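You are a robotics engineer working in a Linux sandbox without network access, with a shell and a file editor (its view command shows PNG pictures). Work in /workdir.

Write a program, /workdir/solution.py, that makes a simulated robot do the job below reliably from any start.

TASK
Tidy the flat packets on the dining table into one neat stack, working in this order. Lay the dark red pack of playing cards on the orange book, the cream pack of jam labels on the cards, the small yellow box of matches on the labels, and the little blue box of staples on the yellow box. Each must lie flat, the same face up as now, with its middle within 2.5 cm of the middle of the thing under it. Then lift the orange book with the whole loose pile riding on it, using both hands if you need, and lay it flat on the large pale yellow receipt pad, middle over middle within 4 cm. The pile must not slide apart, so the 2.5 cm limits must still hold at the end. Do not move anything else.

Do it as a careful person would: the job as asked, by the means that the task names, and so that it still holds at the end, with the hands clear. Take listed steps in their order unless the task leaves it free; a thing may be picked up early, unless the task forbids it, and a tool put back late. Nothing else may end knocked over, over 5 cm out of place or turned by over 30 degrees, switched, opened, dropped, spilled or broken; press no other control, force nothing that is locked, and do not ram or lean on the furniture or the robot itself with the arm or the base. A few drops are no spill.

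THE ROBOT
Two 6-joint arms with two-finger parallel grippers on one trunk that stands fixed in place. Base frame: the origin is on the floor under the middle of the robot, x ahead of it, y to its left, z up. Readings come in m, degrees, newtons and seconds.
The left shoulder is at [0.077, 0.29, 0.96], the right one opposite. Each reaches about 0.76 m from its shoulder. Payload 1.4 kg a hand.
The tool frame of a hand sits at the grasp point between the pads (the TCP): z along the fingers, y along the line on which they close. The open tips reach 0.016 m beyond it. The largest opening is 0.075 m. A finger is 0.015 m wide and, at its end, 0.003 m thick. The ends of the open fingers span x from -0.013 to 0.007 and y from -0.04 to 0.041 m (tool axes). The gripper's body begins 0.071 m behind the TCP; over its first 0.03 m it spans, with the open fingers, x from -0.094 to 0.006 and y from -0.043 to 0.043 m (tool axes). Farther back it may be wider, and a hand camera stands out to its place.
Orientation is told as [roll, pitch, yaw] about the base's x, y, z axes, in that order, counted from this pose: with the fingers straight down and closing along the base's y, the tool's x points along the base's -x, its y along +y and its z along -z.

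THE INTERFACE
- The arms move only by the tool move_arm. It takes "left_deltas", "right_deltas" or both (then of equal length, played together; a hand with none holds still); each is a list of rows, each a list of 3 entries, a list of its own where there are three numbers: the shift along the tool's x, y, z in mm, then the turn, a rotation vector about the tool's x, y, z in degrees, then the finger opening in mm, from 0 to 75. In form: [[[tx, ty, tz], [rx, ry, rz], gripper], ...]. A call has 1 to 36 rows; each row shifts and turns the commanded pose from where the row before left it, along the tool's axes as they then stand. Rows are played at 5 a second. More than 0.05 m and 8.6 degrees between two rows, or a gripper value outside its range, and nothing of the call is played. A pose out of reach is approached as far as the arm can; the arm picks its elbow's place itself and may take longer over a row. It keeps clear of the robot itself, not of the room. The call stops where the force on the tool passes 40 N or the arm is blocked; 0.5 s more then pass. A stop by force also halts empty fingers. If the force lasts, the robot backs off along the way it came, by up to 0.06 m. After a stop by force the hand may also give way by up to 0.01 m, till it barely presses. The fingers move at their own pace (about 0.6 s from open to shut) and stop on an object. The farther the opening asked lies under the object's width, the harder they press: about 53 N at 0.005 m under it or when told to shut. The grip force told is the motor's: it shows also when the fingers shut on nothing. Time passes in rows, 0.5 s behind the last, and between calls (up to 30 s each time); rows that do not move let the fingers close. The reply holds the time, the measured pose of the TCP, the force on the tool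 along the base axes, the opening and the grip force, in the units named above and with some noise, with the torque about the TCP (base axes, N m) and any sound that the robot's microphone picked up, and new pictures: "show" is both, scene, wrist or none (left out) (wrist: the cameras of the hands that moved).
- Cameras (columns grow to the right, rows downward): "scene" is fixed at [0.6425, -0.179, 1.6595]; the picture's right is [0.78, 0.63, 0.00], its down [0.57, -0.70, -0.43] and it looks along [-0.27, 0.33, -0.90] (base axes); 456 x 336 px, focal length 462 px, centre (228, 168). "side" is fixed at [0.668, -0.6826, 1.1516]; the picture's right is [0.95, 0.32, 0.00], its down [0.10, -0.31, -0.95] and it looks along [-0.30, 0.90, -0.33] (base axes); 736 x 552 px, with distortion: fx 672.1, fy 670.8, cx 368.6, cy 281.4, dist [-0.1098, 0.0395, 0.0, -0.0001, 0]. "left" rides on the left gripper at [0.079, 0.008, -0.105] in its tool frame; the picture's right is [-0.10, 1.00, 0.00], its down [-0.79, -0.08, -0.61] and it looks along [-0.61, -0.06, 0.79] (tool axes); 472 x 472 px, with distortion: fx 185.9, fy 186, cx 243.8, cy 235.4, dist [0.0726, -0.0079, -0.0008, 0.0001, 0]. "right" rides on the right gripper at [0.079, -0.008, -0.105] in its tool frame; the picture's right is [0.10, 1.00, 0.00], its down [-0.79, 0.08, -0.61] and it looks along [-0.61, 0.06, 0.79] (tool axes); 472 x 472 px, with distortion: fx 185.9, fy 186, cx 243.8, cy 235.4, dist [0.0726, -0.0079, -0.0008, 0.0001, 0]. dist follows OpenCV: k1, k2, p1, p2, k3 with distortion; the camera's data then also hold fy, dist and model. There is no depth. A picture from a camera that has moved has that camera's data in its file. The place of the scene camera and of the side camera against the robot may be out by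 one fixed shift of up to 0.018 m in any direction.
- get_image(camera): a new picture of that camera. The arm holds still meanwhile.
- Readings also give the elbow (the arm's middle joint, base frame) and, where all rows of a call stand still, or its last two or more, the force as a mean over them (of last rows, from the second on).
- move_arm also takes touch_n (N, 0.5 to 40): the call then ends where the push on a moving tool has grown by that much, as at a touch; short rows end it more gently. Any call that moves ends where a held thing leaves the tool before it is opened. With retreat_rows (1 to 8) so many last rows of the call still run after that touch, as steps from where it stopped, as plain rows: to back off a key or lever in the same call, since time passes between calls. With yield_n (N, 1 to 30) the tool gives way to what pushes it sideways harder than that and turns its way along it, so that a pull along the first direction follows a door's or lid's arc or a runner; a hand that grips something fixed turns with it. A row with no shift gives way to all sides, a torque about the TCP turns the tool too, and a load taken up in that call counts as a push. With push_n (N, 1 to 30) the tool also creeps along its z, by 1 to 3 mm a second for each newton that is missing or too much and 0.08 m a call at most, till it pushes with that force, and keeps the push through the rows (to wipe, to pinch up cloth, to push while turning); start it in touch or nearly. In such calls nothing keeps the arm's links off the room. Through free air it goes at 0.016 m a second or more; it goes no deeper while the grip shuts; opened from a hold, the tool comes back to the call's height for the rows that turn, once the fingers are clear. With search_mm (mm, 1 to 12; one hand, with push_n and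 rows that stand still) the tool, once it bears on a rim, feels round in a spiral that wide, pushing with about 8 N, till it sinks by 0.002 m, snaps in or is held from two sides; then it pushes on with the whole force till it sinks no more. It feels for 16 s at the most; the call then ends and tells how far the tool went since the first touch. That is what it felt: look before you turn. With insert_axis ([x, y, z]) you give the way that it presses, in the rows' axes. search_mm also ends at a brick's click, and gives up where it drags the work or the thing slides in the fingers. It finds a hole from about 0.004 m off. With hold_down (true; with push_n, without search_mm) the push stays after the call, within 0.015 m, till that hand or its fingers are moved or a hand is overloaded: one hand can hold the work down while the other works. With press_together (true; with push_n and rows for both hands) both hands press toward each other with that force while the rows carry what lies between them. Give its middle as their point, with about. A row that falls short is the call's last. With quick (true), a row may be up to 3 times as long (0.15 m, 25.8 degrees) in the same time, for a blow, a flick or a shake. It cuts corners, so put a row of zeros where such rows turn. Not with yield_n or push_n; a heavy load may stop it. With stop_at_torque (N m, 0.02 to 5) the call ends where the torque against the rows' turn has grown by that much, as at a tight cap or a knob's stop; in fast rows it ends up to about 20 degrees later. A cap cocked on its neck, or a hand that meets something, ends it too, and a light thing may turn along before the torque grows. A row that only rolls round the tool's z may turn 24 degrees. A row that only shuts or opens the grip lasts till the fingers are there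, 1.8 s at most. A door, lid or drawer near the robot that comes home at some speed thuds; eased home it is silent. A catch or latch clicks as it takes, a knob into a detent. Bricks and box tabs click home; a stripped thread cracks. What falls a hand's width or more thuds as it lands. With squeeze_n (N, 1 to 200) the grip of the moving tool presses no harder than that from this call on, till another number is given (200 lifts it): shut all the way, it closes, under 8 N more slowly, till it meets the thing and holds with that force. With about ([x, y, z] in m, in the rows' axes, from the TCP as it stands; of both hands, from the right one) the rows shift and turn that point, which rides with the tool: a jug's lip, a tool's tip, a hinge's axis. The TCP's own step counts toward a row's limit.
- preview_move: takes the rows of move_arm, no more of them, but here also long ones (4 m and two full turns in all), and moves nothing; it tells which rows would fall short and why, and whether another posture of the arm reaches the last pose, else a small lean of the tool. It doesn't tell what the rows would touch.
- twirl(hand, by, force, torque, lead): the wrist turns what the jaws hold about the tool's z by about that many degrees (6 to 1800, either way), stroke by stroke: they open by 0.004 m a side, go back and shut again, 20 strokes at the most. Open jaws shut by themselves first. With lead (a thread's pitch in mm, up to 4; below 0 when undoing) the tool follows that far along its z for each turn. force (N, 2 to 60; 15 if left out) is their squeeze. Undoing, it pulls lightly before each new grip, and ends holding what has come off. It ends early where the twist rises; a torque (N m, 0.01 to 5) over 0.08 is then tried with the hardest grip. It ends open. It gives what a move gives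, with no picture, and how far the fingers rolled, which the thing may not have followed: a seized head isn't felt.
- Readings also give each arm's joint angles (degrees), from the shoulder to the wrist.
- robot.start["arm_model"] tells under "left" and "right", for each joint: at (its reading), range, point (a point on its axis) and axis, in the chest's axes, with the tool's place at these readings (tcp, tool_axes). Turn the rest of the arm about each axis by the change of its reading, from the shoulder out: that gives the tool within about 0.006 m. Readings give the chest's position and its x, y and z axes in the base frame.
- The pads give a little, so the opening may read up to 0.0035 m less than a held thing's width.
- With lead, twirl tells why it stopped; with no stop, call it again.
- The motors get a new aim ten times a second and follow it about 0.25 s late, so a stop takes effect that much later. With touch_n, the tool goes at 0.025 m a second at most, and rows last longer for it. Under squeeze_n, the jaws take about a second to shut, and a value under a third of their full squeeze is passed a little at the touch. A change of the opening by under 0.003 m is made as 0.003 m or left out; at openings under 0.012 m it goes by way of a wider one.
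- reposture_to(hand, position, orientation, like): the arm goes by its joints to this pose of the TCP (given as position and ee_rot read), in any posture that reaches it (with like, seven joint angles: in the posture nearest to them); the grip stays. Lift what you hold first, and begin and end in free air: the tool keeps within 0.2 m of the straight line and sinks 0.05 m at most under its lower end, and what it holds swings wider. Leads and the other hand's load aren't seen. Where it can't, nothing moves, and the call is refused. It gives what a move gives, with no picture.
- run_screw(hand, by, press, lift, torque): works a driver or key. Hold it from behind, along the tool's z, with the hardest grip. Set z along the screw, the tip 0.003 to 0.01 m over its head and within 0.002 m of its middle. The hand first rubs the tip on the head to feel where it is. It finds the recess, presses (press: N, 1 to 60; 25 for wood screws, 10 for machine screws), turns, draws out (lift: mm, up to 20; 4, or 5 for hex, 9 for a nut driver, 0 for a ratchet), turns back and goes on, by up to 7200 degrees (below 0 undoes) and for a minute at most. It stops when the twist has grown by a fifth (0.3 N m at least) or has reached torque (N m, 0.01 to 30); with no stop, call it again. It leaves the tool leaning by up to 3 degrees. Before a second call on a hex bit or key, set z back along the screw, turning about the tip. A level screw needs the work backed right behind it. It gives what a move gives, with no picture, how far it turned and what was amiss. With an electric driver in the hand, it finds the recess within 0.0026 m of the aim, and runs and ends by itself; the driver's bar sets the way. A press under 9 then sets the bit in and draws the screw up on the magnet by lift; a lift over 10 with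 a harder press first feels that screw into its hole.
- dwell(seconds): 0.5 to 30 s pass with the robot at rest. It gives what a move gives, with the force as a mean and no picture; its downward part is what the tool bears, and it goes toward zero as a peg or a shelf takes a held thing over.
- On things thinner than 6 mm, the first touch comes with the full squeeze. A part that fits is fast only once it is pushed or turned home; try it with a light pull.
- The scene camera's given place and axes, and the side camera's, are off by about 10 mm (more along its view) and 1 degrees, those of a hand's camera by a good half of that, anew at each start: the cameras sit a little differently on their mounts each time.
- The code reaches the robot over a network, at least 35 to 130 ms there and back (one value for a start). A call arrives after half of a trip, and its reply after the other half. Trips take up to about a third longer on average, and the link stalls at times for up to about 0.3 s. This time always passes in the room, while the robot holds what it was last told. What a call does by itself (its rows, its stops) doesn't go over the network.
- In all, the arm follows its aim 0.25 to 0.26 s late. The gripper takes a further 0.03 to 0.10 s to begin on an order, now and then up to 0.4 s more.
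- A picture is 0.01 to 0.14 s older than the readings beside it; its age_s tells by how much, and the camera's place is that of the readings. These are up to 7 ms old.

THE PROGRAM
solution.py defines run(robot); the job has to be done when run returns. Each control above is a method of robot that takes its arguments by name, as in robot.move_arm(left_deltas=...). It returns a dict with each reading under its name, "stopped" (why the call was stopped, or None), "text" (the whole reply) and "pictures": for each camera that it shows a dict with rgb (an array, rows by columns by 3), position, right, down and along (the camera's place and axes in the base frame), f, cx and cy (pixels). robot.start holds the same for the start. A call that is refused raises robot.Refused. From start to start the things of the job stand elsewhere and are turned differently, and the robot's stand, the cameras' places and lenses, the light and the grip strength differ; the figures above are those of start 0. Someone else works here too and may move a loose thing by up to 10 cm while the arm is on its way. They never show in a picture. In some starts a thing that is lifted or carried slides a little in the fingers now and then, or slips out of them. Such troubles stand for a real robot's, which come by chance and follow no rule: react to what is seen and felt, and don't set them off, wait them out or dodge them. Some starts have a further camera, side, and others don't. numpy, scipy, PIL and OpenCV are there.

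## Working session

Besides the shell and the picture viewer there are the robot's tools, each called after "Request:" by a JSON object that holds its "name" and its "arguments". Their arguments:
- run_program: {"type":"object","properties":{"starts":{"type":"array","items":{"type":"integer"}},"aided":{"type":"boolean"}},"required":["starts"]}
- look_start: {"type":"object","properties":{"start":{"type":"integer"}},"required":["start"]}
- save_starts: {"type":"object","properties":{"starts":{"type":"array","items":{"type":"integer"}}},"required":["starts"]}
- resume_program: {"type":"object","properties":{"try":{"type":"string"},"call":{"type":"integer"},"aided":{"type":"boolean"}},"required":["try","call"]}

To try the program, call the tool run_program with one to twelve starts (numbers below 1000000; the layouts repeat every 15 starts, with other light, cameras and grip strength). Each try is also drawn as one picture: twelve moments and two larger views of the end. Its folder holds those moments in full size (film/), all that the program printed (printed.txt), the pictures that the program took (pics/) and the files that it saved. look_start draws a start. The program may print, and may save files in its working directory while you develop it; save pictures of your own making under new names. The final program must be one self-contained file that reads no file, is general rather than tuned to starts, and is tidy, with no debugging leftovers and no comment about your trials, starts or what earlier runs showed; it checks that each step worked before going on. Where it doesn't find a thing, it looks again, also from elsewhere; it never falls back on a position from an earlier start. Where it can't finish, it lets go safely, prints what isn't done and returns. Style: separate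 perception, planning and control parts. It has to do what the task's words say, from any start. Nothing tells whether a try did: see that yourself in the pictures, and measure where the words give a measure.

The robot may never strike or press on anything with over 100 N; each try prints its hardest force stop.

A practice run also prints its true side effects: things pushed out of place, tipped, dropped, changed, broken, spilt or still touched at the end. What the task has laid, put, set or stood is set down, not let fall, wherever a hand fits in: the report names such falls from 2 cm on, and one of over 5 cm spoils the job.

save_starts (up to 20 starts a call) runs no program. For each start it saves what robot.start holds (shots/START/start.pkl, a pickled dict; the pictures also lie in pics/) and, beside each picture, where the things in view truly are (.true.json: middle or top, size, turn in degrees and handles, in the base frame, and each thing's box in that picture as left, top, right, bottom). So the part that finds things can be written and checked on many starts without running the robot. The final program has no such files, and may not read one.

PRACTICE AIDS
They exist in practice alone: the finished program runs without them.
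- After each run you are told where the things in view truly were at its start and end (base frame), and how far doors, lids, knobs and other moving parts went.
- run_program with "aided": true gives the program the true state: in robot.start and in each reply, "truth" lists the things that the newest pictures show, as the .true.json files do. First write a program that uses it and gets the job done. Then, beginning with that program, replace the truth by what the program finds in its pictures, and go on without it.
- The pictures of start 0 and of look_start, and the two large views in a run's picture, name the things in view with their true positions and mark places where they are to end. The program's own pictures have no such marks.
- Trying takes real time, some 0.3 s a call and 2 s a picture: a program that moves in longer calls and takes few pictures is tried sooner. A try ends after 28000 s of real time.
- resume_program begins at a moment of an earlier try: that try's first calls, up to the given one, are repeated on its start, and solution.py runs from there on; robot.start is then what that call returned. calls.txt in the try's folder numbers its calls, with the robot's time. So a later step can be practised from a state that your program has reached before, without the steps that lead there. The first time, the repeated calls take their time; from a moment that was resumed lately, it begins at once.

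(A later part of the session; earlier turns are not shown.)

```bash
cd /workdir/dev; wc -l src/*.py; cat src/a_base.py; cat src/d_plan.py
```

```text
  133 src/a_base.py
  388 src/b_perception.py
  169 src/b_scene.py
  143 src/c_arm.py
  264 src/d_plan.py
  260 src/e_hand.py
  497 src/f_job.py
 1854 total
"""Stack four packets on the orange book, then lay the book with its pile on the receipt pad.

The file has four parts: geometry and the known things, perception, planning and control.
Lengths are in metres and angles in radians unless a name says otherwise.
"""
import contextlib
import copy
import functools
import itertools
import math
from dataclasses import dataclass, replace

import cv2
import numpy as np
from scipy.spatial.transform import Rotation

# ======================================================================================
# Geometry and the known things
# ======================================================================================

UP = np.array([0.0, 0.0, 1.0])
FINGERS_DOWN = np.diag([-1.0, 1.0, -1.0])
TABLE_Z = 0.75
SIDES = ("left", "right")
rad = math.radians


def turn(vector):
    """Rotation matrix (or matrices) of a rotation vector."""
    return Rotation.from_rotvec(vector).as_matrix()


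def turn_vector(matrix):
    return Rotation.from_matrix(matrix).as_rotvec()


def yawed(angle):
    return turn(np.multiply.outer(angle, UP))


def bearing(angle):
    return np.array([math.cos(angle), math.sin(angle), 0.0])


def wrap(angle, period=2 * math.pi):
    return (angle + period / 2) % period - period / 2


def flat_distance(a, b):
    return math.hypot(a[0] - b[0], a[1] - b[1])


def shrunk(vector, by):
    length = np.linalg.norm(vector)
    return vector * max(0.0, length - by) / (length + 1e-12)


@dataclass(frozen=True, eq=False)
class Pose:
    p: np.ndarray
    R: np.ndarray

    def __mul__(self, other):
        return Pose(self.p + self.R @ other.p, self.R @ other.R)

    def inverse(self):
        return Pose(-self.R.T @ self.p, self.R.T)

    def apply(self, points):
        return self.p + np.asarray(points) @ self.R.T

    def shifted(self, by):
        return Pose(self.p + by, self.R)

    def toward(self, other, part):
        swing = turn_vector(other.R @ self.R.T)
        return Pose(self.p + part * (other.p - self.p), turn(part * swing) @ self.R)

    def angle_to(self, other):
        return float(np.linalg.norm(turn_vector(other.R @ self.R.T)))

    @property
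    def yaw(self):
        return math.atan2(self.R[1, 0], self.R[0, 0])

    @property
    def tilt(self):
        return math.acos(min(1.0, self.R[2, 2]))


def lying(centre, yaw):
    return Pose(np.array(centre, float), yawed(yaw))


@dataclass(frozen=True)
class Thing:
    """A box of known size (length, width, thickness) and colour in neutral light, and which of its edges show best."""
    name: str
    size: tuple
    colour: tuple
    telling: str = "outline"

    @property
    def half(self):
        return np.array(self.size) / 2

    @property
    def thickness(self):
        return self.size[2]


CARDS = Thing("pack of playing cards", (0.090, 0.060, 0.016), (170, 72, 74))
LABELS = Thing("pack of jam labels", (0.080, 0.060, 0.008), (222, 214, 188))
MATCHES = Thing("box of matches", (0.070, 0.050, 0.020), (228, 196, 76))
STAPLES = Thing("box of staples", (0.060, 0.035, 0.015), (86, 136, 150))
BOOK = Thing("orange book", (0.200, 0.150, 0.036), (220, 150, 50), "top")
BOOK_FROM_BESIDE = replace(BOOK, size=(0.200, 0.150, 0.0345), telling="sides")  # its pages show, hardly its covers
PAD = Thing("receipt pad", (0.190, 0.100, 0.012), (220, 203, 110))
BINDER = Thing("red display book", (0.320, 0.233, 0.033), (226, 44, 42), "top")
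LAPTOP = Thing("laptop", (0.350, 0.234, 0.030), (48, 47, 47), "top")
LOWER_BOOK = Thing("book under the orange one", (0.200, 0.150, 0.040), (140, 100, 60), "top")
CREAM_BOOK = Thing("book under the pad", (0.220, 0.150, 0.040), (222, 214, 188), "top")
PACKETS = (CARDS, LABELS, MATCHES, STAPLES)
PILE = (BOOK, *PACKETS)
LARGE_THINGS = (BOOK, PAD, CREAM_BOOK, BINDER, LOWER_BOOK, LAPTOP)
THINGS = (*LARGE_THINGS, *PACKETS)
LIES_ON = {BOOK: LOWER_BOOK, PAD: CREAM_BOOK, CREAM_BOOK: BINDER}


class Setback(Exception):
    """A step did not work out; the job may still go on from what is seen next."""




HOVER = 0.085
TIP_CORNER = np.array([0.007, 0.0, 0.016])
LEANS = np.radians([0, 10, 20, 25, 30, 35, 40, 44])
PLAYS = np.array([0.0035, 0.0055, 0.0075, 0.0100])  # between a finger and the thing it passes
RELAY_COST = 1.5
BOOK_WEIGHT = 12.0
BOOK_OPENING = BOOK.thickness + 0.016
CARRY_CLEARANCE = 0.040  # between the book and the pad, which the left hand has to pass over
BOOK_OFFSET = 0.026  # the most by which the book's middle is laid beside the pad's, to make room for the fingers
BOOK_BITES = {"left": (-0.068, 0.051, 0.0), "right": (-0.061, -0.046, 0.0)}  # the fingertips in the book's frame
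BOOK_HEADINGS = {"left": np.radians(np.arange(-62, -40, 3)), "right": np.radians(np.arange(60, 76, 1.5))}
TIPPING = np.radians([2.5, 9.5, 0.0])  # raises the book's near left corner for a finger, too little for the pile to slide
PULLS = (0.0, 0.006, 0.012, 0.018, 0.024, 0.030)


def leaning(heading, lean):
    """Tool axes with the fingers pointing down, tipped by `lean` toward `heading`."""
    return yawed(heading) @ turn([0, -lean, 0]) @ FINGERS_DOWN


def sideways(heading):
    """Tool axes with the fingers level, one above the other, and the camera on the robot's side of them."""
    sign = math.copysign(1, heading)
    return np.column_stack([sign * bearing(heading + math.pi / 2), sign * UP, bearing(heading)])


def shortfall(value, comfortable, least):
    """A cost that is 0 from the comfortable value up, 4 at the least one and endless below that."""
    return np.where(value < least, np.inf, 4 * np.square(np.maximum(comfortable - value, 0) / (comfortable - least)))


def tip_height(thing):
    """How far the fingertips stay above the underside of a packet that they hold."""
    return 0.3 * thing.thickness if thing.thickness > 0.01 else 0.0005


def underside(thing):
    """Points round the underside of a thing."""
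    rim = [[a, b, -1] for a in np.linspace(-1, 1, 4) for b in np.linspace(-1, 1, 3) if max(abs(a), abs(b)) == 1]
    return np.array(rim) * thing.half


@dataclass(frozen=True, eq=False)
class Grasp:
    """A way to hold a thing; `tool` is the tool's pose in the thing's frame."""
    side: str
    thing: Thing
    tool: Pose
    width: float


def packet_grasps(thing):
    for side, quarter, lean in itertools.product(SIDES, range(4), LEANS):
        width = thing.size[1 - quarter % 2]
        if width + 2 * PLAYS[2] < FULL_OPENING + 1e-6:
            axes = leaning(quarter * math.pi / 2, lean)
            position = axes @ [0.0, 0.0, -0.012]
            position[2] = tip_height(thing) - thing.half[2] - axes[2] @ TIP_CORNER
            yield Grasp(side, thing, Pose(position, axes), width)


def book_grasps(side):
    for axes in map(sideways, BOOK_HEADINGS[side]):
        yield Grasp(side, BOOK, Pose(BOOK_BITES[side] - axes @ TIP_CORNER, axes), BOOK.thickness)


def tipped_up(book, pull):
    """The book turned up about its far edge, which stays on the lower book and is drawn nearer by `pull`."""
    pivot, axes = np.array([BOOK.half[0], BOOK_BITES["right"][1], -BOOK.half[2]]), book.R @ turn(TIPPING)
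    return Pose(book.apply(pivot - [pull, 0.0, 0.0]) - axes @ pivot, axes)


@dataclass
class BookPlan:
    """The right hand tips the book up by its overhang, the left one joins in, and both lift and carry it."""
    right: Grasp
    left: Grasp
    tipped: Pose
    lifted: Pose
    above: Pose


class Planner:
    """Chooses grasps, places and routes that the arms reach with room to spare."""

    def __init__(self, scene, arms):
        self.scene, self.arms = scene, arms

    def gaps(self, positions, axes, balls, without=(), above=0.0):
        centres = positions[:, None] + balls[:, :3] @ axes.swapaxes(1, 2)
        return self.scene.distances(centres, without, above) - balls[:, 3]

    def plays(self, grasp, positions, axes, floor):
        """For tool poses: the best play for each of the two fingers, and the margin that is left."""
        plays = PLAYS[grasp.width + 2 * PLAYS < FULL_OPENING + 1e-6]
        gaps = np.array([self.gaps(positions, axes, finger_balls(grasp.width + 2 * play), [grasp.thing], floor + 0.002)
                         .reshape(len(positions), 2, -1).min(2) for play in plays])
        margins = np.minimum(gaps, plays[:, None, None])
        return plays[margins.argmax(0)], margins.max(0).min(1)

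    def approach(self, grasp):
        """The tool's pose and the opening with which to go round a packet where it now lies."""
        goal = self.scene.poses[grasp.thing] * grasp.tool
        plays = self.plays(grasp, goal.p[None], goal.R[None], self.scene.bottom(grasp.thing))[0][0]
        return goal.shifted(goal.R[:, 1] * (plays[0] - plays[1]) / 2), grasp.width + plays.sum()

    def costs(self, grasp, places):
        """The cost of taking or leaving a packet at each of the places (x, y, z, yaw), all at one height."""
        chain, frames = self.arms[grasp.side], yawed(places[:, 3])
        positions, axes = places[:, :3] + frames @ grasp.tool.p, frames @ grasp.tool.R
        costs = shortfall(self.gaps(positions, axes, HAND_BALLS, [grasp.thing]).min(1), 0.02, 0.0)
        costs += shortfall(self.plays(grasp, positions, axes, places[0, 2] - grasp.thing.half[2])[1], 0.0075, -0.005)
        costs += 0.3 * (1 - grasp.tool.R[2, 2] ** 2)
        angles = np.tile(chain.rest, (len(places), 1))
        for rise in (0.0, 0.05):
            if (left := np.isfinite(costs)).any():
                angles[left], miss, askew = chain.solve(positions[left] + rise * UP, axes[left], angles[left], rounds=16)
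                room = np.where((miss < 0.001) & (askew < rad(0.5)), chain.room(angles[left]), 0.0)
                costs[left] += shortfall(room, rad(14), rad(1)) / 2
        return costs

    def cost_here(self, grasp):
        pose = self.scene.poses[grasp.thing]
        return float(self.costs(grasp, np.array([[*pose.p, pose.yaw]]))[0])

    def onto(self, grasp, base):
        """The cost of laying a packet on its base, squarely if possible, and its pose there."""
        if base is None:
            return 0.0, None
        under, turns = self.scene.poses[base], np.radians(np.arange(0, 360, 15))
        centre = [*under.p[:2], self.scene.top(base) + grasp.thing.half[2]]
        costs = self.costs(grasp, np.c_[np.tile(centre, (len(turns), 1)), under.yaw + turns]) + 2 * abs(np.sin(turns))
        return float(costs.min()), lying(centre, under.yaw + turns[costs.argmin()])

    def relay_places(self, thing, base):
        """Free places on the table from which a packet can go on to its base, with their costs."""
        low, high = self.scene.table
        grid = np.meshgrid(np.arange(low[0], 0.6, 0.015), np.arange(low[1], high[1], 0.02),
                           TABLE_Z + thing.half[2], np.radians(np.arange(0, 180, 15)))
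        places = np.stack(grid, -1).reshape(-1, 4)
        rims = places[:, None, :3] + underside(thing) @ yawed(places[:, 3]).swapaxes(1, 2)
        costs = shortfall(self.scene.distances(rims, [thing], TABLE_Z + 0.002).min(1), 0.03, 0.008)
        for taken in self.scene.blocked:
            costs[np.linalg.norm(places[:, :2] - taken[:2], axis=1) < 0.08] = np.inf
        keep = np.isfinite(costs) & ((rims[..., :2] > low) & (rims[..., :2] < high)).all((1, 2))
        places, costs = places[keep], costs[keep]
        if base is not None and len(places):
            onward = sorted(((self.onto(g, base)[0], g) for g in packet_grasps(thing)), key=lambda item: item[0])
            costs += np.min([cost + self.costs(grasp, places) for cost, grasp in onward[:6]], 0)
        best = np.argsort(costs)[:400]
        return places[best], costs[best] + RELAY_COST

    def aside(self, grasp, relays, start):
        """The cost of the best relay place for this grasp, and the packet's pose there."""
        places, costs = relays
        if not len(places):
            return np.inf, None
        costs = costs + self.costs(grasp, places) + np.linalg.norm(places[:, :2] - start[:2], axis=1)
        best = places[costs.argmin()]
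        return float(costs.min()), lying(best[:3], best[3])

    def choose_grasp(self, thing, base):
        """The best grasp for bringing a packet to its base, by way of the table if need be; no base clears it away."""
        usable = sorted(((self.cost_here(g), g) for g in packet_grasps(thing)), key=lambda item: item[0])
        usable = [(cost, grasp) for cost, grasp in usable if np.isfinite(cost)]
        if not usable:
            raise Setback(f"no hand can take the {thing.name} where it lies")
        totals = np.array([cost + self.onto(grasp, base)[0] if base else np.inf for cost, grasp in usable])
        if totals.min() > usable[0][0] + RELAY_COST:
            relays = self.relay_places(thing, base)
            for k, (cost, grasp) in enumerate(usable):
                if cost + RELAY_COST < totals.min():
                    totals[k] = min(totals[k], cost + self.aside(grasp, relays, self.scene.poses[thing].p)[0])
        if not np.isfinite(totals.min()):
            raise Setback(f"there is nowhere to bring the {thing.name}")
        return usable[totals.argmin()][1]

    def choose_place(self, grasp, base, start):
        """Where to lay a held packet: its pose, and its base or None for the table."""
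        cost, pose = self.onto(grasp, base) if base else (np.inf, None)
        if cost > RELAY_COST:
            relay_cost, relay_pose = self.aside(grasp, self.relay_places(grasp.thing, base), start)
            if relay_cost < cost:
                return relay_pose, None
        if not np.isfinite(cost):
            raise Setback(f"there is nowhere to lay the {grasp.thing.name}")
        return pose, base

    def book_room(self, grasp, poses, weight):
        """The least distance of the commanded joints from their limits while a hand holds the book at the poses."""
        chain, tools = self.arms[grasp.side], [pose * grasp.tool for pose in poses]
        angles, miss, _ = chain.solve(np.array([tool.p for tool in tools]), np.array([tool.R for tool in tools]),
                                      np.radians([0, 65, 95, -75, 30, 90]), chain.low - rad(20), chain.high + rad(20))
        return float((chain.room(angles - chain.sag(angles, weight, grasp.tool.inverse().p)) - 10 * miss).min())

    def book_place(self, tools, yaw):
        """The book's pose on the pad, as near its middle as leaves the lower fingers free; and a cost."""
        steps = np.arange(-BOOK_OFFSET, BOOK_OFFSET + 0.001, 0.002)
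        offsets, level = np.stack(np.meshgrid(steps, steps, [0.0]), -1).reshape(-1, 3), yawed(yaw)
        offsets = offsets[np.linalg.norm(offsets, axis=1) <= BOOK_OFFSET + 1e-6]
        centres = np.array([*self.scene.poses[PAD].p[:2], self.scene.top(PAD) + BOOK.half[2]]) + offsets
        costs, fingers = np.linalg.norm(offsets, axis=1), finger_balls(BOOK.thickness)
        for tool in tools:
            hands = centres + level @ tool.p, np.tile(level @ tool.R, (len(centres), 1, 1))
            beside_pad = self.gaps(*hands, fingers, [t for t in THINGS if t is not PAD]).min(1)
            over_rest = self.gaps(*hands, fingers, [*PILE, PAD]).min(1)
            costs += 3 * np.maximum(0.015 - beside_pad, 0) + 5 * np.maximum(0.003 - over_rest, 0)
        return Pose(centres[costs.argmin()], level), float(costs.min())

    def join_cost(self, left, right, book):
        """What it costs in clearance and in the joints' room to hold the tipped book with both hands."""
        hand = book * left.tool
        fingers, body = (self.gaps(hand.p[None], hand.R[None], balls, PILE).min()
                         for balls in (finger_balls(BOOK_OPENING), HAND_BALLS))
        rooms = [self.book_room(grasp, [book], BOOK_WEIGHT / 2) for grasp in (left, right)]
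        return 20 * (max(0.0, 0.010 - fingers) + max(0.0, 0.022 - body)) - 0.5 * np.minimum(rooms, rad(8)).sum()

    def joining_grasp(self, plan, book):
        """The left hand's grasp on the book as it has truly been tipped up; near the planned one if there is room."""
        return min(book_grasps("left"),
                   key=lambda left: self.join_cost(left, plan.right, book) + 2 * left.tool.angle_to(plan.left.tool))

    def book_plan(self):
        start, height = self.scene.poses[BOOK], self.scene.top(PAD) + CARRY_CLEARANCE + BOOK.half[2]
        lifted, tips = Pose(np.array([start.p[0] + 0.02, start.p[1], height]), start.R), [tipped_up(start, p) for p in PULLS]
        right = max(book_grasps("right"), key=lambda grasp: self.book_room(grasp, [start, tips[2], lifted], BOOK_WEIGHT / 2))
        options = []
        for left in book_grasps("left"):
            join_cost, tipped = min(((self.join_cost(left, right, tip), tip) for tip in tips), key=lambda item: item[0])
            for yaw in np.radians([-7, -5, -3, 0, 5]):
                place, cost = self.book_place([right.tool, left.tool], yaw)
                above = place.shifted(CARRY_CLEARANCE * UP)
                path = [lifted.toward(above, part) for part in np.linspace(0, 1, 5)] + [place]
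                rooms = [self.book_room(grasp, path, BOOK_WEIGHT / 2) for grasp in (left, right)]
                options.append((np.minimum(rooms, rad(8)).sum() - 3 * cost - join_cost, min(rooms),
                                BookPlan(right, left, tipped, lifted, above)))
        _, least, plan = max(options, key=lambda item: item[0])
        say("book plan", "rooms", math.degrees(least), [round(math.degrees(self.book_room(g, [plan.tipped], 6))) for g in (plan.right, plan.left)], "pull", plan.tipped.p - start.p, "headings", [round(math.degrees(math.atan2(g.tool.R[1, 2], g.tool.R[0, 2]))) for g in (plan.right, plan.left)], "yaw", math.degrees(plan.above.yaw), "offset", plan.above.p - self.scene.poses[PAD].p)
        if least < rad(-20):
            raise Setback("the hands cannot carry the book from where it lies")
        return plan

    def route(self, side, angles, goal, opening, held=None):
        """Three legs of postures to a goal: up, across on the lowest clear level, and down."""
        chain = self.arms[side]
        start, balls = chain.pose(angles), np.vstack([finger_balls(opening), HAND_BALLS])
        if held:
            rim = held.tool.inverse().apply(underside(held.thing))
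            balls = np.vstack([balls, np.c_[rim, np.zeros(len(rim))]])
        end = chain.solve(goal.p[None], goal.R[None])[0][0]
        best = (-np.inf, None)
        for rise in np.arange(0.0, 0.2, 0.015):
            level = min(start.p[2], goal.p[2]) + rise
            tops = np.array([[*pose.p[:2], max(level, pose.p[2])] for pose in (start, goal)])
            corners = [angles, *chain.solve(tops, np.array([start.R, goal.R]), np.array([angles, end]))[0], end]
            legs = [np.linspace(a, b, 2 + int(abs(b - a).max() / rad(3))) for a, b in zip(corners, corners[1:])]
            links, radii = chain.link_balls(legs[1])
            gap = min(self.gaps(*chain.forward(legs[1])[:2], balls).min(), (self.scene.distances(links) - radii).min())
            best = max(best, (gap - 0.02 * rise, legs), key=lambda item: item[0])
            if gap > 0.025:
                break
        return [leg[1:] for leg in best[1] if abs(leg[-1] - leg[0]).max() > rad(0.3)]
```

```bash
cd /workdir/dev; cat src/f_job.py
```

```text
PACKET_SQUEEZE, FULL_SQUEEZE = 15.0, 200.0
ON_ITS_BASE, ON_THE_PAD = 0.020, 0.039
LOW_HOVER = 0.042  # over the pile
MOST_SETBACKS, MOST_STEPS = 8, 60

# Where the hands look from, as (x, y, z, lean in degrees): a first round, and another if that one leaves doubt.
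LOOKOUTS = ({"left": [(0.38, 0.30, 0.97, 5), (0.38, 0.10, 0.97, 5), (0.42, 0.12, 1.02, 35)],
             "right": [(0.38, -0.02, 0.97, 5), (0.40, -0.22, 0.97, 5), (0.40, -0.15, 1.02, 35)]},
            {"left": [(0.46, 0.38, 0.99, 15), (0.48, 0.20, 1.00, 15), (0.46, 0.04, 1.00, 20)],
             "right": [(0.48, -0.10, 1.00, 15), (0.46, -0.34, 0.99, 15), (0.34, -0.12, 0.97, 20)]})


def parking(side):
    sign = 1 if side == "left" else -1
    return Pose(np.array([0.27, sign * 0.47, 0.98]), leaning(sign * rad(20), rad(10)))


def if_possible():
    """Context for an action that the job can do without."""
    return contextlib.suppress(Setback)


def persist(action, may_go_on, tries=3):
    """Repeat an action after a setback, as long as it may go on."""
    for left in reversed(range(tries)):
        try:
            return action()
        except Setback as setback:
            say("persist", setback)
            if not (left and may_go_on()):
                raise


def backed_off(tool, by):
    return tool.shifted(-by * tool.R[:, 2])


class Job:
    """Does one step at a time, each chosen from what is believed about the scene."""

    def __init__(self, robot):
        self.hands = {side: Hand(robot, side) for side in SIDES}
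        self.scene = Scene()
        self.held = self.base = None
        self.ways_out, self.trusted = {}, {}
        self.unsure = True

    @property
    def planner(self):
        return Planner(self.scene, {side: hand.chain for side, hand in self.hands.items()})

    # ---- moving about ----

    def travel(self, hand, goal):
        for _ in range(3):
            legs = self.planner.route(hand.side, hand.angles, goal, hand.opening, self.held)
            if not legs or all(map(hand.follow, legs)) and flat_distance(hand.pose.p, hand.chain.pose(legs[-1][-1]).p) < 0.02:
                return
        raise Setback(f"the {hand.side} hand does not get where it is sent")

    def park(self, hand):
        if flat_distance(hand.pose.p, parking(hand.side).p) > 0.03:
            self.travel(hand, parking(hand.side))

    def take_turn(self, side):
        """The hand that is to work next, with the other one out of its way."""
        self.park(self.hands[SIDES[1 - SIDES.index(side)]])
        return self.hands[side]

    def withdraw(self):
        """Bring hands that are among the things back into free air."""
        for hand, goals in list(self.ways_out.items()):
            for goal in goals:
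                hand.settle(goal, 0.006, 2)
            del self.ways_out[hand]

    # ---- looking ----

    def trust_calibrations(self):
        self.trusted = {hand: copy.deepcopy(hand.calibration) for hand in self.hands.values()}

    def restore_calibrations(self):
        """Forget what the hands have learnt under load or in a step that went wrong."""
        for hand, calibration in self.trusted.items():
            hand.calibration = copy.deepcopy(calibration)

    def survey(self):
        """Find all things, looking from further places if the first round leaves doubt."""
        scene, views, before = self.scene, [], dict(self.scene.poses)
        self.restore_calibrations()
        for lookouts in LOOKOUTS:
            for side in SIDES:
                hand = self.take_turn(side)
                hand.set_grip(FULL_OPENING)
                for *position, lean in lookouts[side]:
                    self.travel(hand, Pose(np.array(position), leaning(0.0, rad(lean))))
                    views.append(hand.look())
                    if seen := self.clear_sight(hand, BOOK, 0.85):
                        hand.correct(scene.poses[BOOK].p - seen.p)
            scene.poses = dict(before)
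            merits = scene.locate_all(views)
            say("merits", *[f"{_SHORT[t]} {m:.2f}" for t, m in merits.items()])
            if min(merits[thing] for thing in (*PILE, PAD)) > SURE - 0.1:
                break
        believe(self.scene)
        if missing := [thing.name for thing in (*PILE, PAD) if thing not in scene.poses]:
            raise Setback("cannot find the " + ", the ".join(missing))
        if scene.table is None:
            corners = np.vstack([scene.corners(thing) for thing in scene.poses])[:, :2]
            scene.table = corners.min(0), corners.max(0)
        self.unsure = False

    def sight(self, hand, thing, least=RECOGNISED):
        """A thing in the hand's newest picture, near where it is believed to be."""
        known, sighting = self.scene.poses[thing], self.scene.track(hand.view, thing, 0.022)
        note("sight", hand, thing, sighting)
        if sighting.merit(known) < least or abs(wrap(sighting.pose.yaw - known.yaw)) > rad(10):
            self.scene.refuted.append((thing, known))
            raise Setback(f"the {thing.name} is not where it was")
        return sighting.pose

    def gauge(self, hand, thing, least=RECOGNISED):
        """Learn where the hand truly is from where its camera sees a thing."""
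        known, seen = self.scene.poses[thing], self.sight(hand, thing, least)
        say("  gauge", 1000 * (known.p - seen.p))
        hand.correct(known.p - seen.p)
        self.scene.poses[thing] = lying(known.p, seen.yaw)

    def measure(self, hand, thing):
        """Learn where a thing lies from where the hand's camera sees it."""
        self.scene.move(thing, hand.view.at_height(self.sight(hand, thing), self.scene.poses[thing].p[2]))

    def clear_sight(self, hand, thing, share):
        """A thing's pose, if the hand's newest picture clearly shows that share of it near where it is believed to be."""
        known = self.scene.poses.get(thing)
        if not known or self.scene.finder(hand.view, thing, known.p[2]).share_seen(known) < share:
            return None
        sighting = self.scene.track(hand.view, thing, 0.015)
        note("glance", hand, thing, sighting)
        return sighting.pose if sighting.merit(known) > SURE - 0.1 else None

    def glance(self, hand, things, share=0.6):
        """Measure those of the things that the hand's newest picture shows clearly."""
        for thing in things:
            if seen := self.clear_sight(hand, thing, share):
                self.scene.poses[thing] = hand.view.at_height(seen, self.scene.poses[thing].p[2])

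    def look_holding(self, hand):
        """Take a picture, and see how the packet sits between the fingers."""
        grasp = self.held
        view = hand.look([(hand.pose * grasp.tool.inverse()).apply(CORNER_SIGNS * grasp.thing.half)])
        if not hand.holds(grasp.width):
            raise Setback(f"the {grasp.thing.name} has left the fingers")
        finder, expected = Finder(view, grasp.thing, view.bodies), hand.pose * grasp.tool.inverse()
        sighting = finder.refine(expected, 0.003, rad(2), 0.002, rad(2))
        if sighting.merit(expected) < SURE:
            wider = finder.refine(expected, 0.008, rad(2), 0.005, rad(8))
            sighting = max(sighting, wider, key=lambda s: s.merit(expected))
        note("held", hand, grasp.thing, sighting)
        say("  in hand", 1000 * (sighting.pose.p - expected.p), math.degrees(sighting.pose.angle_to(expected)), hand.opening)
        if sighting.merit(expected) > RECOGNISED:
            self.held = replace(grasp, tool=sighting.pose.inverse() * hand.pose)
        hand.place_view([(hand.pose * self.held.tool.inverse()).apply(CORNER_SIGNS * grasp.thing.half)])

    # ---- the packets ----

    def close_on_packet(self, hand, grasp):
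        """Close the fingers; if one of them catches on an edge under the packet, again from a little higher."""
        opening, low = hand.grip, hand.pose
        for rise in (0.0, 0.0015, 0.003, 0.0045):
            hand.settle(low.shifted(rise * UP), 0.0008, 3)
            hand.set_grip(0.0, PACKET_SQUEEZE)
            if hand.holds(grasp.width, 0.003):
                return
            missed = hand.opening < grasp.width
            hand.set_grip(opening)
            if missed:
                self.scene.refuted.append((grasp.thing, self.scene.poses[grasp.thing]))
                break
        raise Setback(f"the fingers did not close on the {grasp.thing.name}")

    def pick(self, thing, base):
        scene, grasp = self.scene, self.planner.choose_grasp(thing, base)
        hand = self.take_turn(grasp.side)
        say("pick", thing.name, grasp.side, "lean", np.degrees(np.arccos(-grasp.tool.R[2, 2])).round(), "width", grasp.width)
        goal, opening = self.planner.approach(grasp)
        hand.set_grip(opening)
        self.travel(hand, goal.shifted(HOVER * UP))
        overlap = thing.thickness - tip_height(thing)
        for height in (overlap + 0.014, overlap + 0.008):
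            hand.look()
            self.gauge(hand, thing)
            self.glance(hand, [t for t in PACKETS if t is not thing and t not in scene.riders(BOOK)])
            goal, opening = self.planner.approach(grasp)
            if abs(opening - hand.grip) > 0.001:
                hand.set_grip(opening)
            if flat_distance(hand.pose.p, goal.p) > 0.008:
                hand.settle(Pose(np.array([*goal.p[:2], hand.pose.p[2]]), goal.R), 0.005, 1)
            self.ways_out[hand] = [goal.shifted(HOVER * UP)]
            hand.settle(goal.shifted(height * UP))
        if any(thing in scene.riders(t) for t in PACKETS):
            goal = goal.shifted(max(0.0, 0.0035 - tip_height(thing)) * UP)  # clear of the packet beneath
            late = 0.0
        else:
            late = 0.0 if tip_height(thing) > 0.002 else 0.003
        hand.feel(goal, -UP, overlap - 0.004, late)
        self.close_on_packet(hand, grasp)
        if scene.bottom(thing) > scene.top(BOOK) - 0.004:
            self.ways_out[hand] = [goal.shifted(LOW_HOVER * UP)]
        tool = scene.poses[thing].inverse() * hand.pose
        self.held = replace(grasp, tool=Pose(tool.p - grasp.tool.R[:, 1] * (tool.p @ grasp.tool.R[:, 1]), grasp.tool.R))
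        scene.forget(thing)
        self.withdraw()

    def release(self, hand, place):
        """Open the fingers from the packet that has been lowered to its place, and leave it."""
        grasp, self.held = self.held, None
        centre = (hand.pose * grasp.tool.inverse()).p
        self.scene.poses[grasp.thing] = lying([*centre[:2], place.p[2]], place.yaw)
        self.ways_out[hand] = [hand.pose.shifted(0.065 * UP)]
        hand.set_grip(grasp.width + 2 * PLAYS[1])
        self.withdraw()

    def lay(self, base):
        """Lay the held packet on its base if that can be reached, else on a free part of the table."""
        scene, hand, thing = self.scene, self.hands[self.held.side], self.held.thing
        place, base = self.planner.choose_place(self.held, base, hand.pose.p)
        say("lay", thing.name, "on", base and base.name, place.p, math.degrees(place.yaw))
        hover = (place * self.held.tool).shifted((LOW_HOVER if base else HOVER) * UP)
        self.travel(hand, hover)
        self.look_holding(hand)
        if base:
            self.gauge(hand, base)
        self.ways_out[hand] = [hover]
        hand.settle((place * self.held.tool).shifted(0.015 * UP))
        self.look_holding(hand)
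        tips = self.held.tool.apply(TIP_CORNER)[2] + thing.half[2]
        scene.blocked.append(place.p)
        hand.feel(place * self.held.tool, -UP, 0.008, min(0.003, tips - 0.001))
        scene.blocked.pop()
        self.release(hand, place)
        hand.look()
        self.measure(hand, thing)

    def lay_anywhere(self):
        """Lower the held packet to whatever is straight under it."""
        hand, thing = self.hands[self.held.side], self.held.thing
        pose = hand.pose * self.held.tool.inverse()
        place = lying([*pose.p[:2], self.scene.ground(thing, pose.p) + thing.half[2]], pose.yaw)
        with if_possible():
            hand.feel(hand.pose.shifted(place.p - pose.p), -UP, 0.01, 0.003)
        self.release(hand, place)

    def notice_loss(self):
        """Take note if the held packet has left the fingers."""
        if self.held and not self.hands[self.held.side].holds(self.held.width):
            self.scene.last_seen[self.held.thing] = self.hands[self.held.side].pose.p
            self.held, self.unsure = None, True

    def next_packet(self):
        """The packet to move next and its base, which is None if it only has to get out of the way."""
        scene = self.scene
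        for base, thing in zip(PILE, PACKETS):
            if not scene.lies_on(thing, base, ON_ITS_BASE):
                place = scene.poses[base]
                in_the_way = scene.riders(thing) + [t for t in scene.riders(base) if t is not thing
                                                    and flat_distance(scene.poses[t].p, place.p) < 0.11]
                return (max(in_the_way, key=scene.top), None) if in_the_way else (thing, base)
        return None

    # ---- the book ----

    def overlook(self):
        """Look down on the book and the pad together."""
        hand = self.take_turn("left")
        hand.set_grip(FULL_OPENING)
        self.travel(hand, Pose(np.array([0.45, self.scene.poses[PAD].p[1] - 0.09, 1.03]), leaning(0.0, rad(35))))
        hand.look()
        return hand

    def look_at_book(self, hand, expected):
        """Take a picture from beside the book, with the pile left out of the room's edges."""
        self.scene.move(BOOK, expected)
        hand.look([self.scene.corners(thing) for thing in PILE])

    def see_book(self, hand, expected):
        """The pose of the book, which may be tilted, in the hand's newest picture; else the expected one."""
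        finder = Finder(hand.view, BOOK_FROM_BESIDE, hand.view.bodies)
        sighting = max((finder.refine(expected, doubt, 5 * doubt, doubt, 6 * doubt) for doubt in (0.003, 0.005, 0.009)),
                       key=lambda s: s.quality + s.merit(expected))
        note("watch", hand, BOOK, sighting)
        say("  watch", 1000 * (sighting.pose.p - expected.p), np.degrees(turn_vector(sighting.pose.R)), "believed", np.degrees(turn_vector(expected.R)))
        self.scene.move(BOOK, sighting.pose if sighting.quality > 1.45 or sighting.merit(expected) > RECOGNISED else expected)
        return self.scene.poses[BOOK]

    def watch_book(self, carrier, hand):
        """See from a hand's camera how the lifted book lies in the hands."""
        self.look_at_book(hand, carrier.pose)
        carrier.saw(self.see_book(hand, carrier.pose))

    def close_on_book(self, hand):
        hand.set_grip(0.0, FULL_SQUEEZE)
        if not hand.holds(BOOK.thickness, 0.003):
            hand.set_grip(BOOK_OPENING)
            raise Setback(f"the {hand.side} hand did not close on the book")

    def take_book(self, grasp):
        """Put the right hand's fingers round the overhang until the lower one meets the book underneath, and close."""
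        scene, hand = self.scene, self.hands["right"]
        hand.set_grip(BOOK_OPENING)
        for height, move, least in ((0.05, self.travel, PLAUSIBLE), (0.002, Hand.settle, EDGE_ON)):
            goal = (scene.poses[BOOK] * grasp.tool).shifted(0.001 * UP)
            way = goal.R[:, 2]
            goal = Pose(goal.p, turn(rad(2) * goal.R[:, 0]) @ goal.R)
            before = goal.shifted(-0.052 * way)
            move(hand, before.shifted(height * UP))
            self.ways_out[hand] = [before.shifted(0.002 * UP), before.shifted(0.07 * UP)]
            hand.look()
            self.gauge(hand, BOOK, least)
        hand.settle(goal.shifted(-0.041 * way))
        hand.feel(goal, way, 0.016, 0.003)
        self.close_on_book(hand)
        return hand, Pose(scene.poses[BOOK].inverse().apply(hand.pose.p) * [1, 1, 0], grasp.tool.R)

    def join_book(self, carrier, plan):
        """Tip the book up with the right hand, and close the left hand on its other edge."""
        hand = self.hands["left"]
        carrier.bring(carrier.aim.toward(plan.tipped, 0.6))
        for _ in range(3):
            carrier.bring(plan.tipped, 0.004)
            self.watch_book(carrier, hand)
            if carrier.is_at(plan.tipped, 0.004):
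                break
        grasp = self.planner.joining_grasp(plan, carrier.pose)
        say("  join", math.degrees(math.atan2(grasp.tool.R[1, 2], grasp.tool.R[0, 2])), self.planner.join_cost(grasp, plan.right, carrier.pose))
        hand.settle(carrier.pose * backed_off(grasp.tool, 0.040), 0.003, 3, 0.020)
        self.watch_book(carrier, hand)
        goal = carrier.pose * grasp.tool
        hand.settle(backed_off(goal, 0.034), 0.002, 3)
        hand.feel(goal, goal.R[:, 2], 0.010, 0.0)
        self.close_on_book(hand)
        carrier.join(hand, carrier.pose.inverse() * hand.pose)

    def lift_book(self, carrier, plan):
        """Raise the book level with both hands."""
        carrier.bring(Pose(carrier.pose.p + 0.02 * UP, plan.lifted.R))
        self.watch_book(carrier, self.hands["left"])
        carrier.bring(plan.lifted)

    def carry_book(self, carrier, plan):
        """Bring the book over the pad with both hands and lower it, with the lower fingers beside the pad."""
        left, right = (self.hands[side] for side in SIDES)
        self.watch_book(carrier, right)
        carrier.bring(plan.above)
        self.watch_book(carrier, left)
        self.look_at_book(right, carrier.pose)
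        right.place_view([self.scene.corners(BOOK)])
        with if_possible():
            self.gauge(right, PAD)
        right.view.bodies.pop()
        carrier.saw(self.see_book(right, carrier.pose))
        place, _ = self.planner.book_place([hold.tool for hold in carrier.holds], plan.above.yaw)
        say("book place", place.p - self.scene.poses[PAD].p, _, [h.tool.apply(TIP_CORNER) for h in carrier.holds])
        for retreat in (0.0, 0.007):
            place = place.shifted([-retreat, 0.0, 0.0])
            carrier.bring(place.shifted(0.020 * UP), 0.003, 2)
            if carrier.lower(place):
                break

    def let_go_of_book(self, carrier):
        """Draw the fingers out from the resting book, one hand after the other, until the picture shows them clear."""
        carrier.slacken()
        book = carrier.pose
        for hold in carrier.holds:
            hand = hold.hand
            hand.set_grip(BOOK.thickness + 0.012)
            way = hand.pose.R[:, 2] * [1, 1, 0]
            for sink in (0.002, 0.008, 0.008):
                bite = BOOK.half[1] - abs(book.inverse().apply(hand.pose.apply(TIP_CORNER))[1])
                say("  bite", hand.side, bite, hand.pose.p[2] - book.p[2])
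                if bite < -0.015:
                    break
                clear = hand.pose.shifted(-way * (bite + 0.03) / abs(way @ book.R[:, 1]) - sink * UP)
                hand.settle(clear, 0.006, 3, 0.010)
                self.look_at_book(hand, book)
                book = self.see_book(hand, book)
            self.ways_out[hand] = [hand.pose.shifted(0.06 * UP - 0.005 * way)]

    def move_book(self):
        scene, left = self.scene, self.overlook()
        self.gauge(left, BOOK)
        self.measure(left, PAD)
        self.glance(left, [CREAM_BOOK, *PACKETS])
        believe(scene)
        if self.next_packet():
            return
        self.trust_calibrations()
        start, plan = scene.poses[BOOK], self.planner.book_plan()
        waiting = plan.tipped * backed_off(plan.left.tool, 0.065)
        left.set_grip(BOOK_OPENING)
        self.travel(left, waiting)
        left.look()
        with if_possible():
            self.gauge(left, BOOK)
        self.ways_out[left] = [waiting, waiting.shifted(0.03 * UP)]
        carrier, first_hold = Carrier(start), self.take_book(plan.right)
        try:
            carrier.join(*first_hold)
            self.join_book(carrier, plan)
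            for stage in (self.lift_book, self.carry_book):
                persist(lambda: stage(carrier, plan), lambda: carrier.has_book)
        except Setback:
            if len(carrier.holds) == 1:
                with if_possible():
                    left.settle(waiting, 0.006, 2)
                    carrier.bring(start.toward(plan.tipped, 0.2))
                    carrier.lower(start)
            raise
        finally:
            self.let_go_of_book(carrier)
        self.withdraw()
        self.check_book()

    def check_book(self):
        """See how the book and its pile have come to lie."""
        scene = self.scene
        self.restore_calibrations()
        book = scene.poses[BOOK]
        scene.move(BOOK, lying([*book.p[:2], scene.top(PAD) + BOOK.half[2]], book.yaw))
        hand = self.overlook()
        self.gauge(hand, BOOK)
        self.glance(hand, [PAD], share=0.15)
        self.glance(hand, PACKETS[:-1])
        self.measure(hand, PACKETS[-1])
        believe(scene)

    # ---- the order of work ----

    def step(self):
        """Do the next thing that is needed. Returns whether there was one."""
        self.notice_loss()
        self.withdraw()
        if self.held:
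            self.lay(None if self.unsure else self.base)
        elif self.unsure:
            self.survey()
        elif move := self.next_packet():
            self.base = move[1]
            self.pick(*move)
        elif not self.scene.lies_on(BOOK, PAD, ON_THE_PAD):
            self.move_book()
        else:
            return False
        return True

    def wind_up(self):
        """Leave the hands empty and clear of everything."""
        with if_possible():
            self.withdraw()
        for lay in (lambda: self.lay(None), self.lay_anywhere):
            self.notice_loss()
            if self.held:
                with if_possible():
                    lay()
        for hand in self.hands.values():
            with if_possible():
                self.park(hand)

    def report(self):
        goals = [(thing, base, ON_ITS_BASE) for base, thing in zip(PILE, PACKETS)] + [(BOOK, PAD, ON_THE_PAD)]
        undone = [f"the {thing.name} does not lie on the middle of the {base.name}"
                  for thing, base, within in goals if not self.scene.lies_on(thing, base, within)]
        if self.unsure:
            undone.append("the last state could not be confirmed")
        print("Not done: " + "; ".join(undone) + "." if undone else "Done: the book lies on the pad with its pile.")

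    def carry_out(self):
        setbacks = 0
        for _ in range(MOST_STEPS):
            try:
                if not self.step():
                    break
                self.trust_calibrations()
            except Setback as setback:
                print(f"Setback: {setback}.")
                say(f"Setback: {setback}.")
                setbacks, self.unsure = setbacks + 1, True
                if setbacks > MOST_SETBACKS:
                    break
        self.wind_up()
        self.report()


def run(robot):
    Job(robot).carry_out()
```

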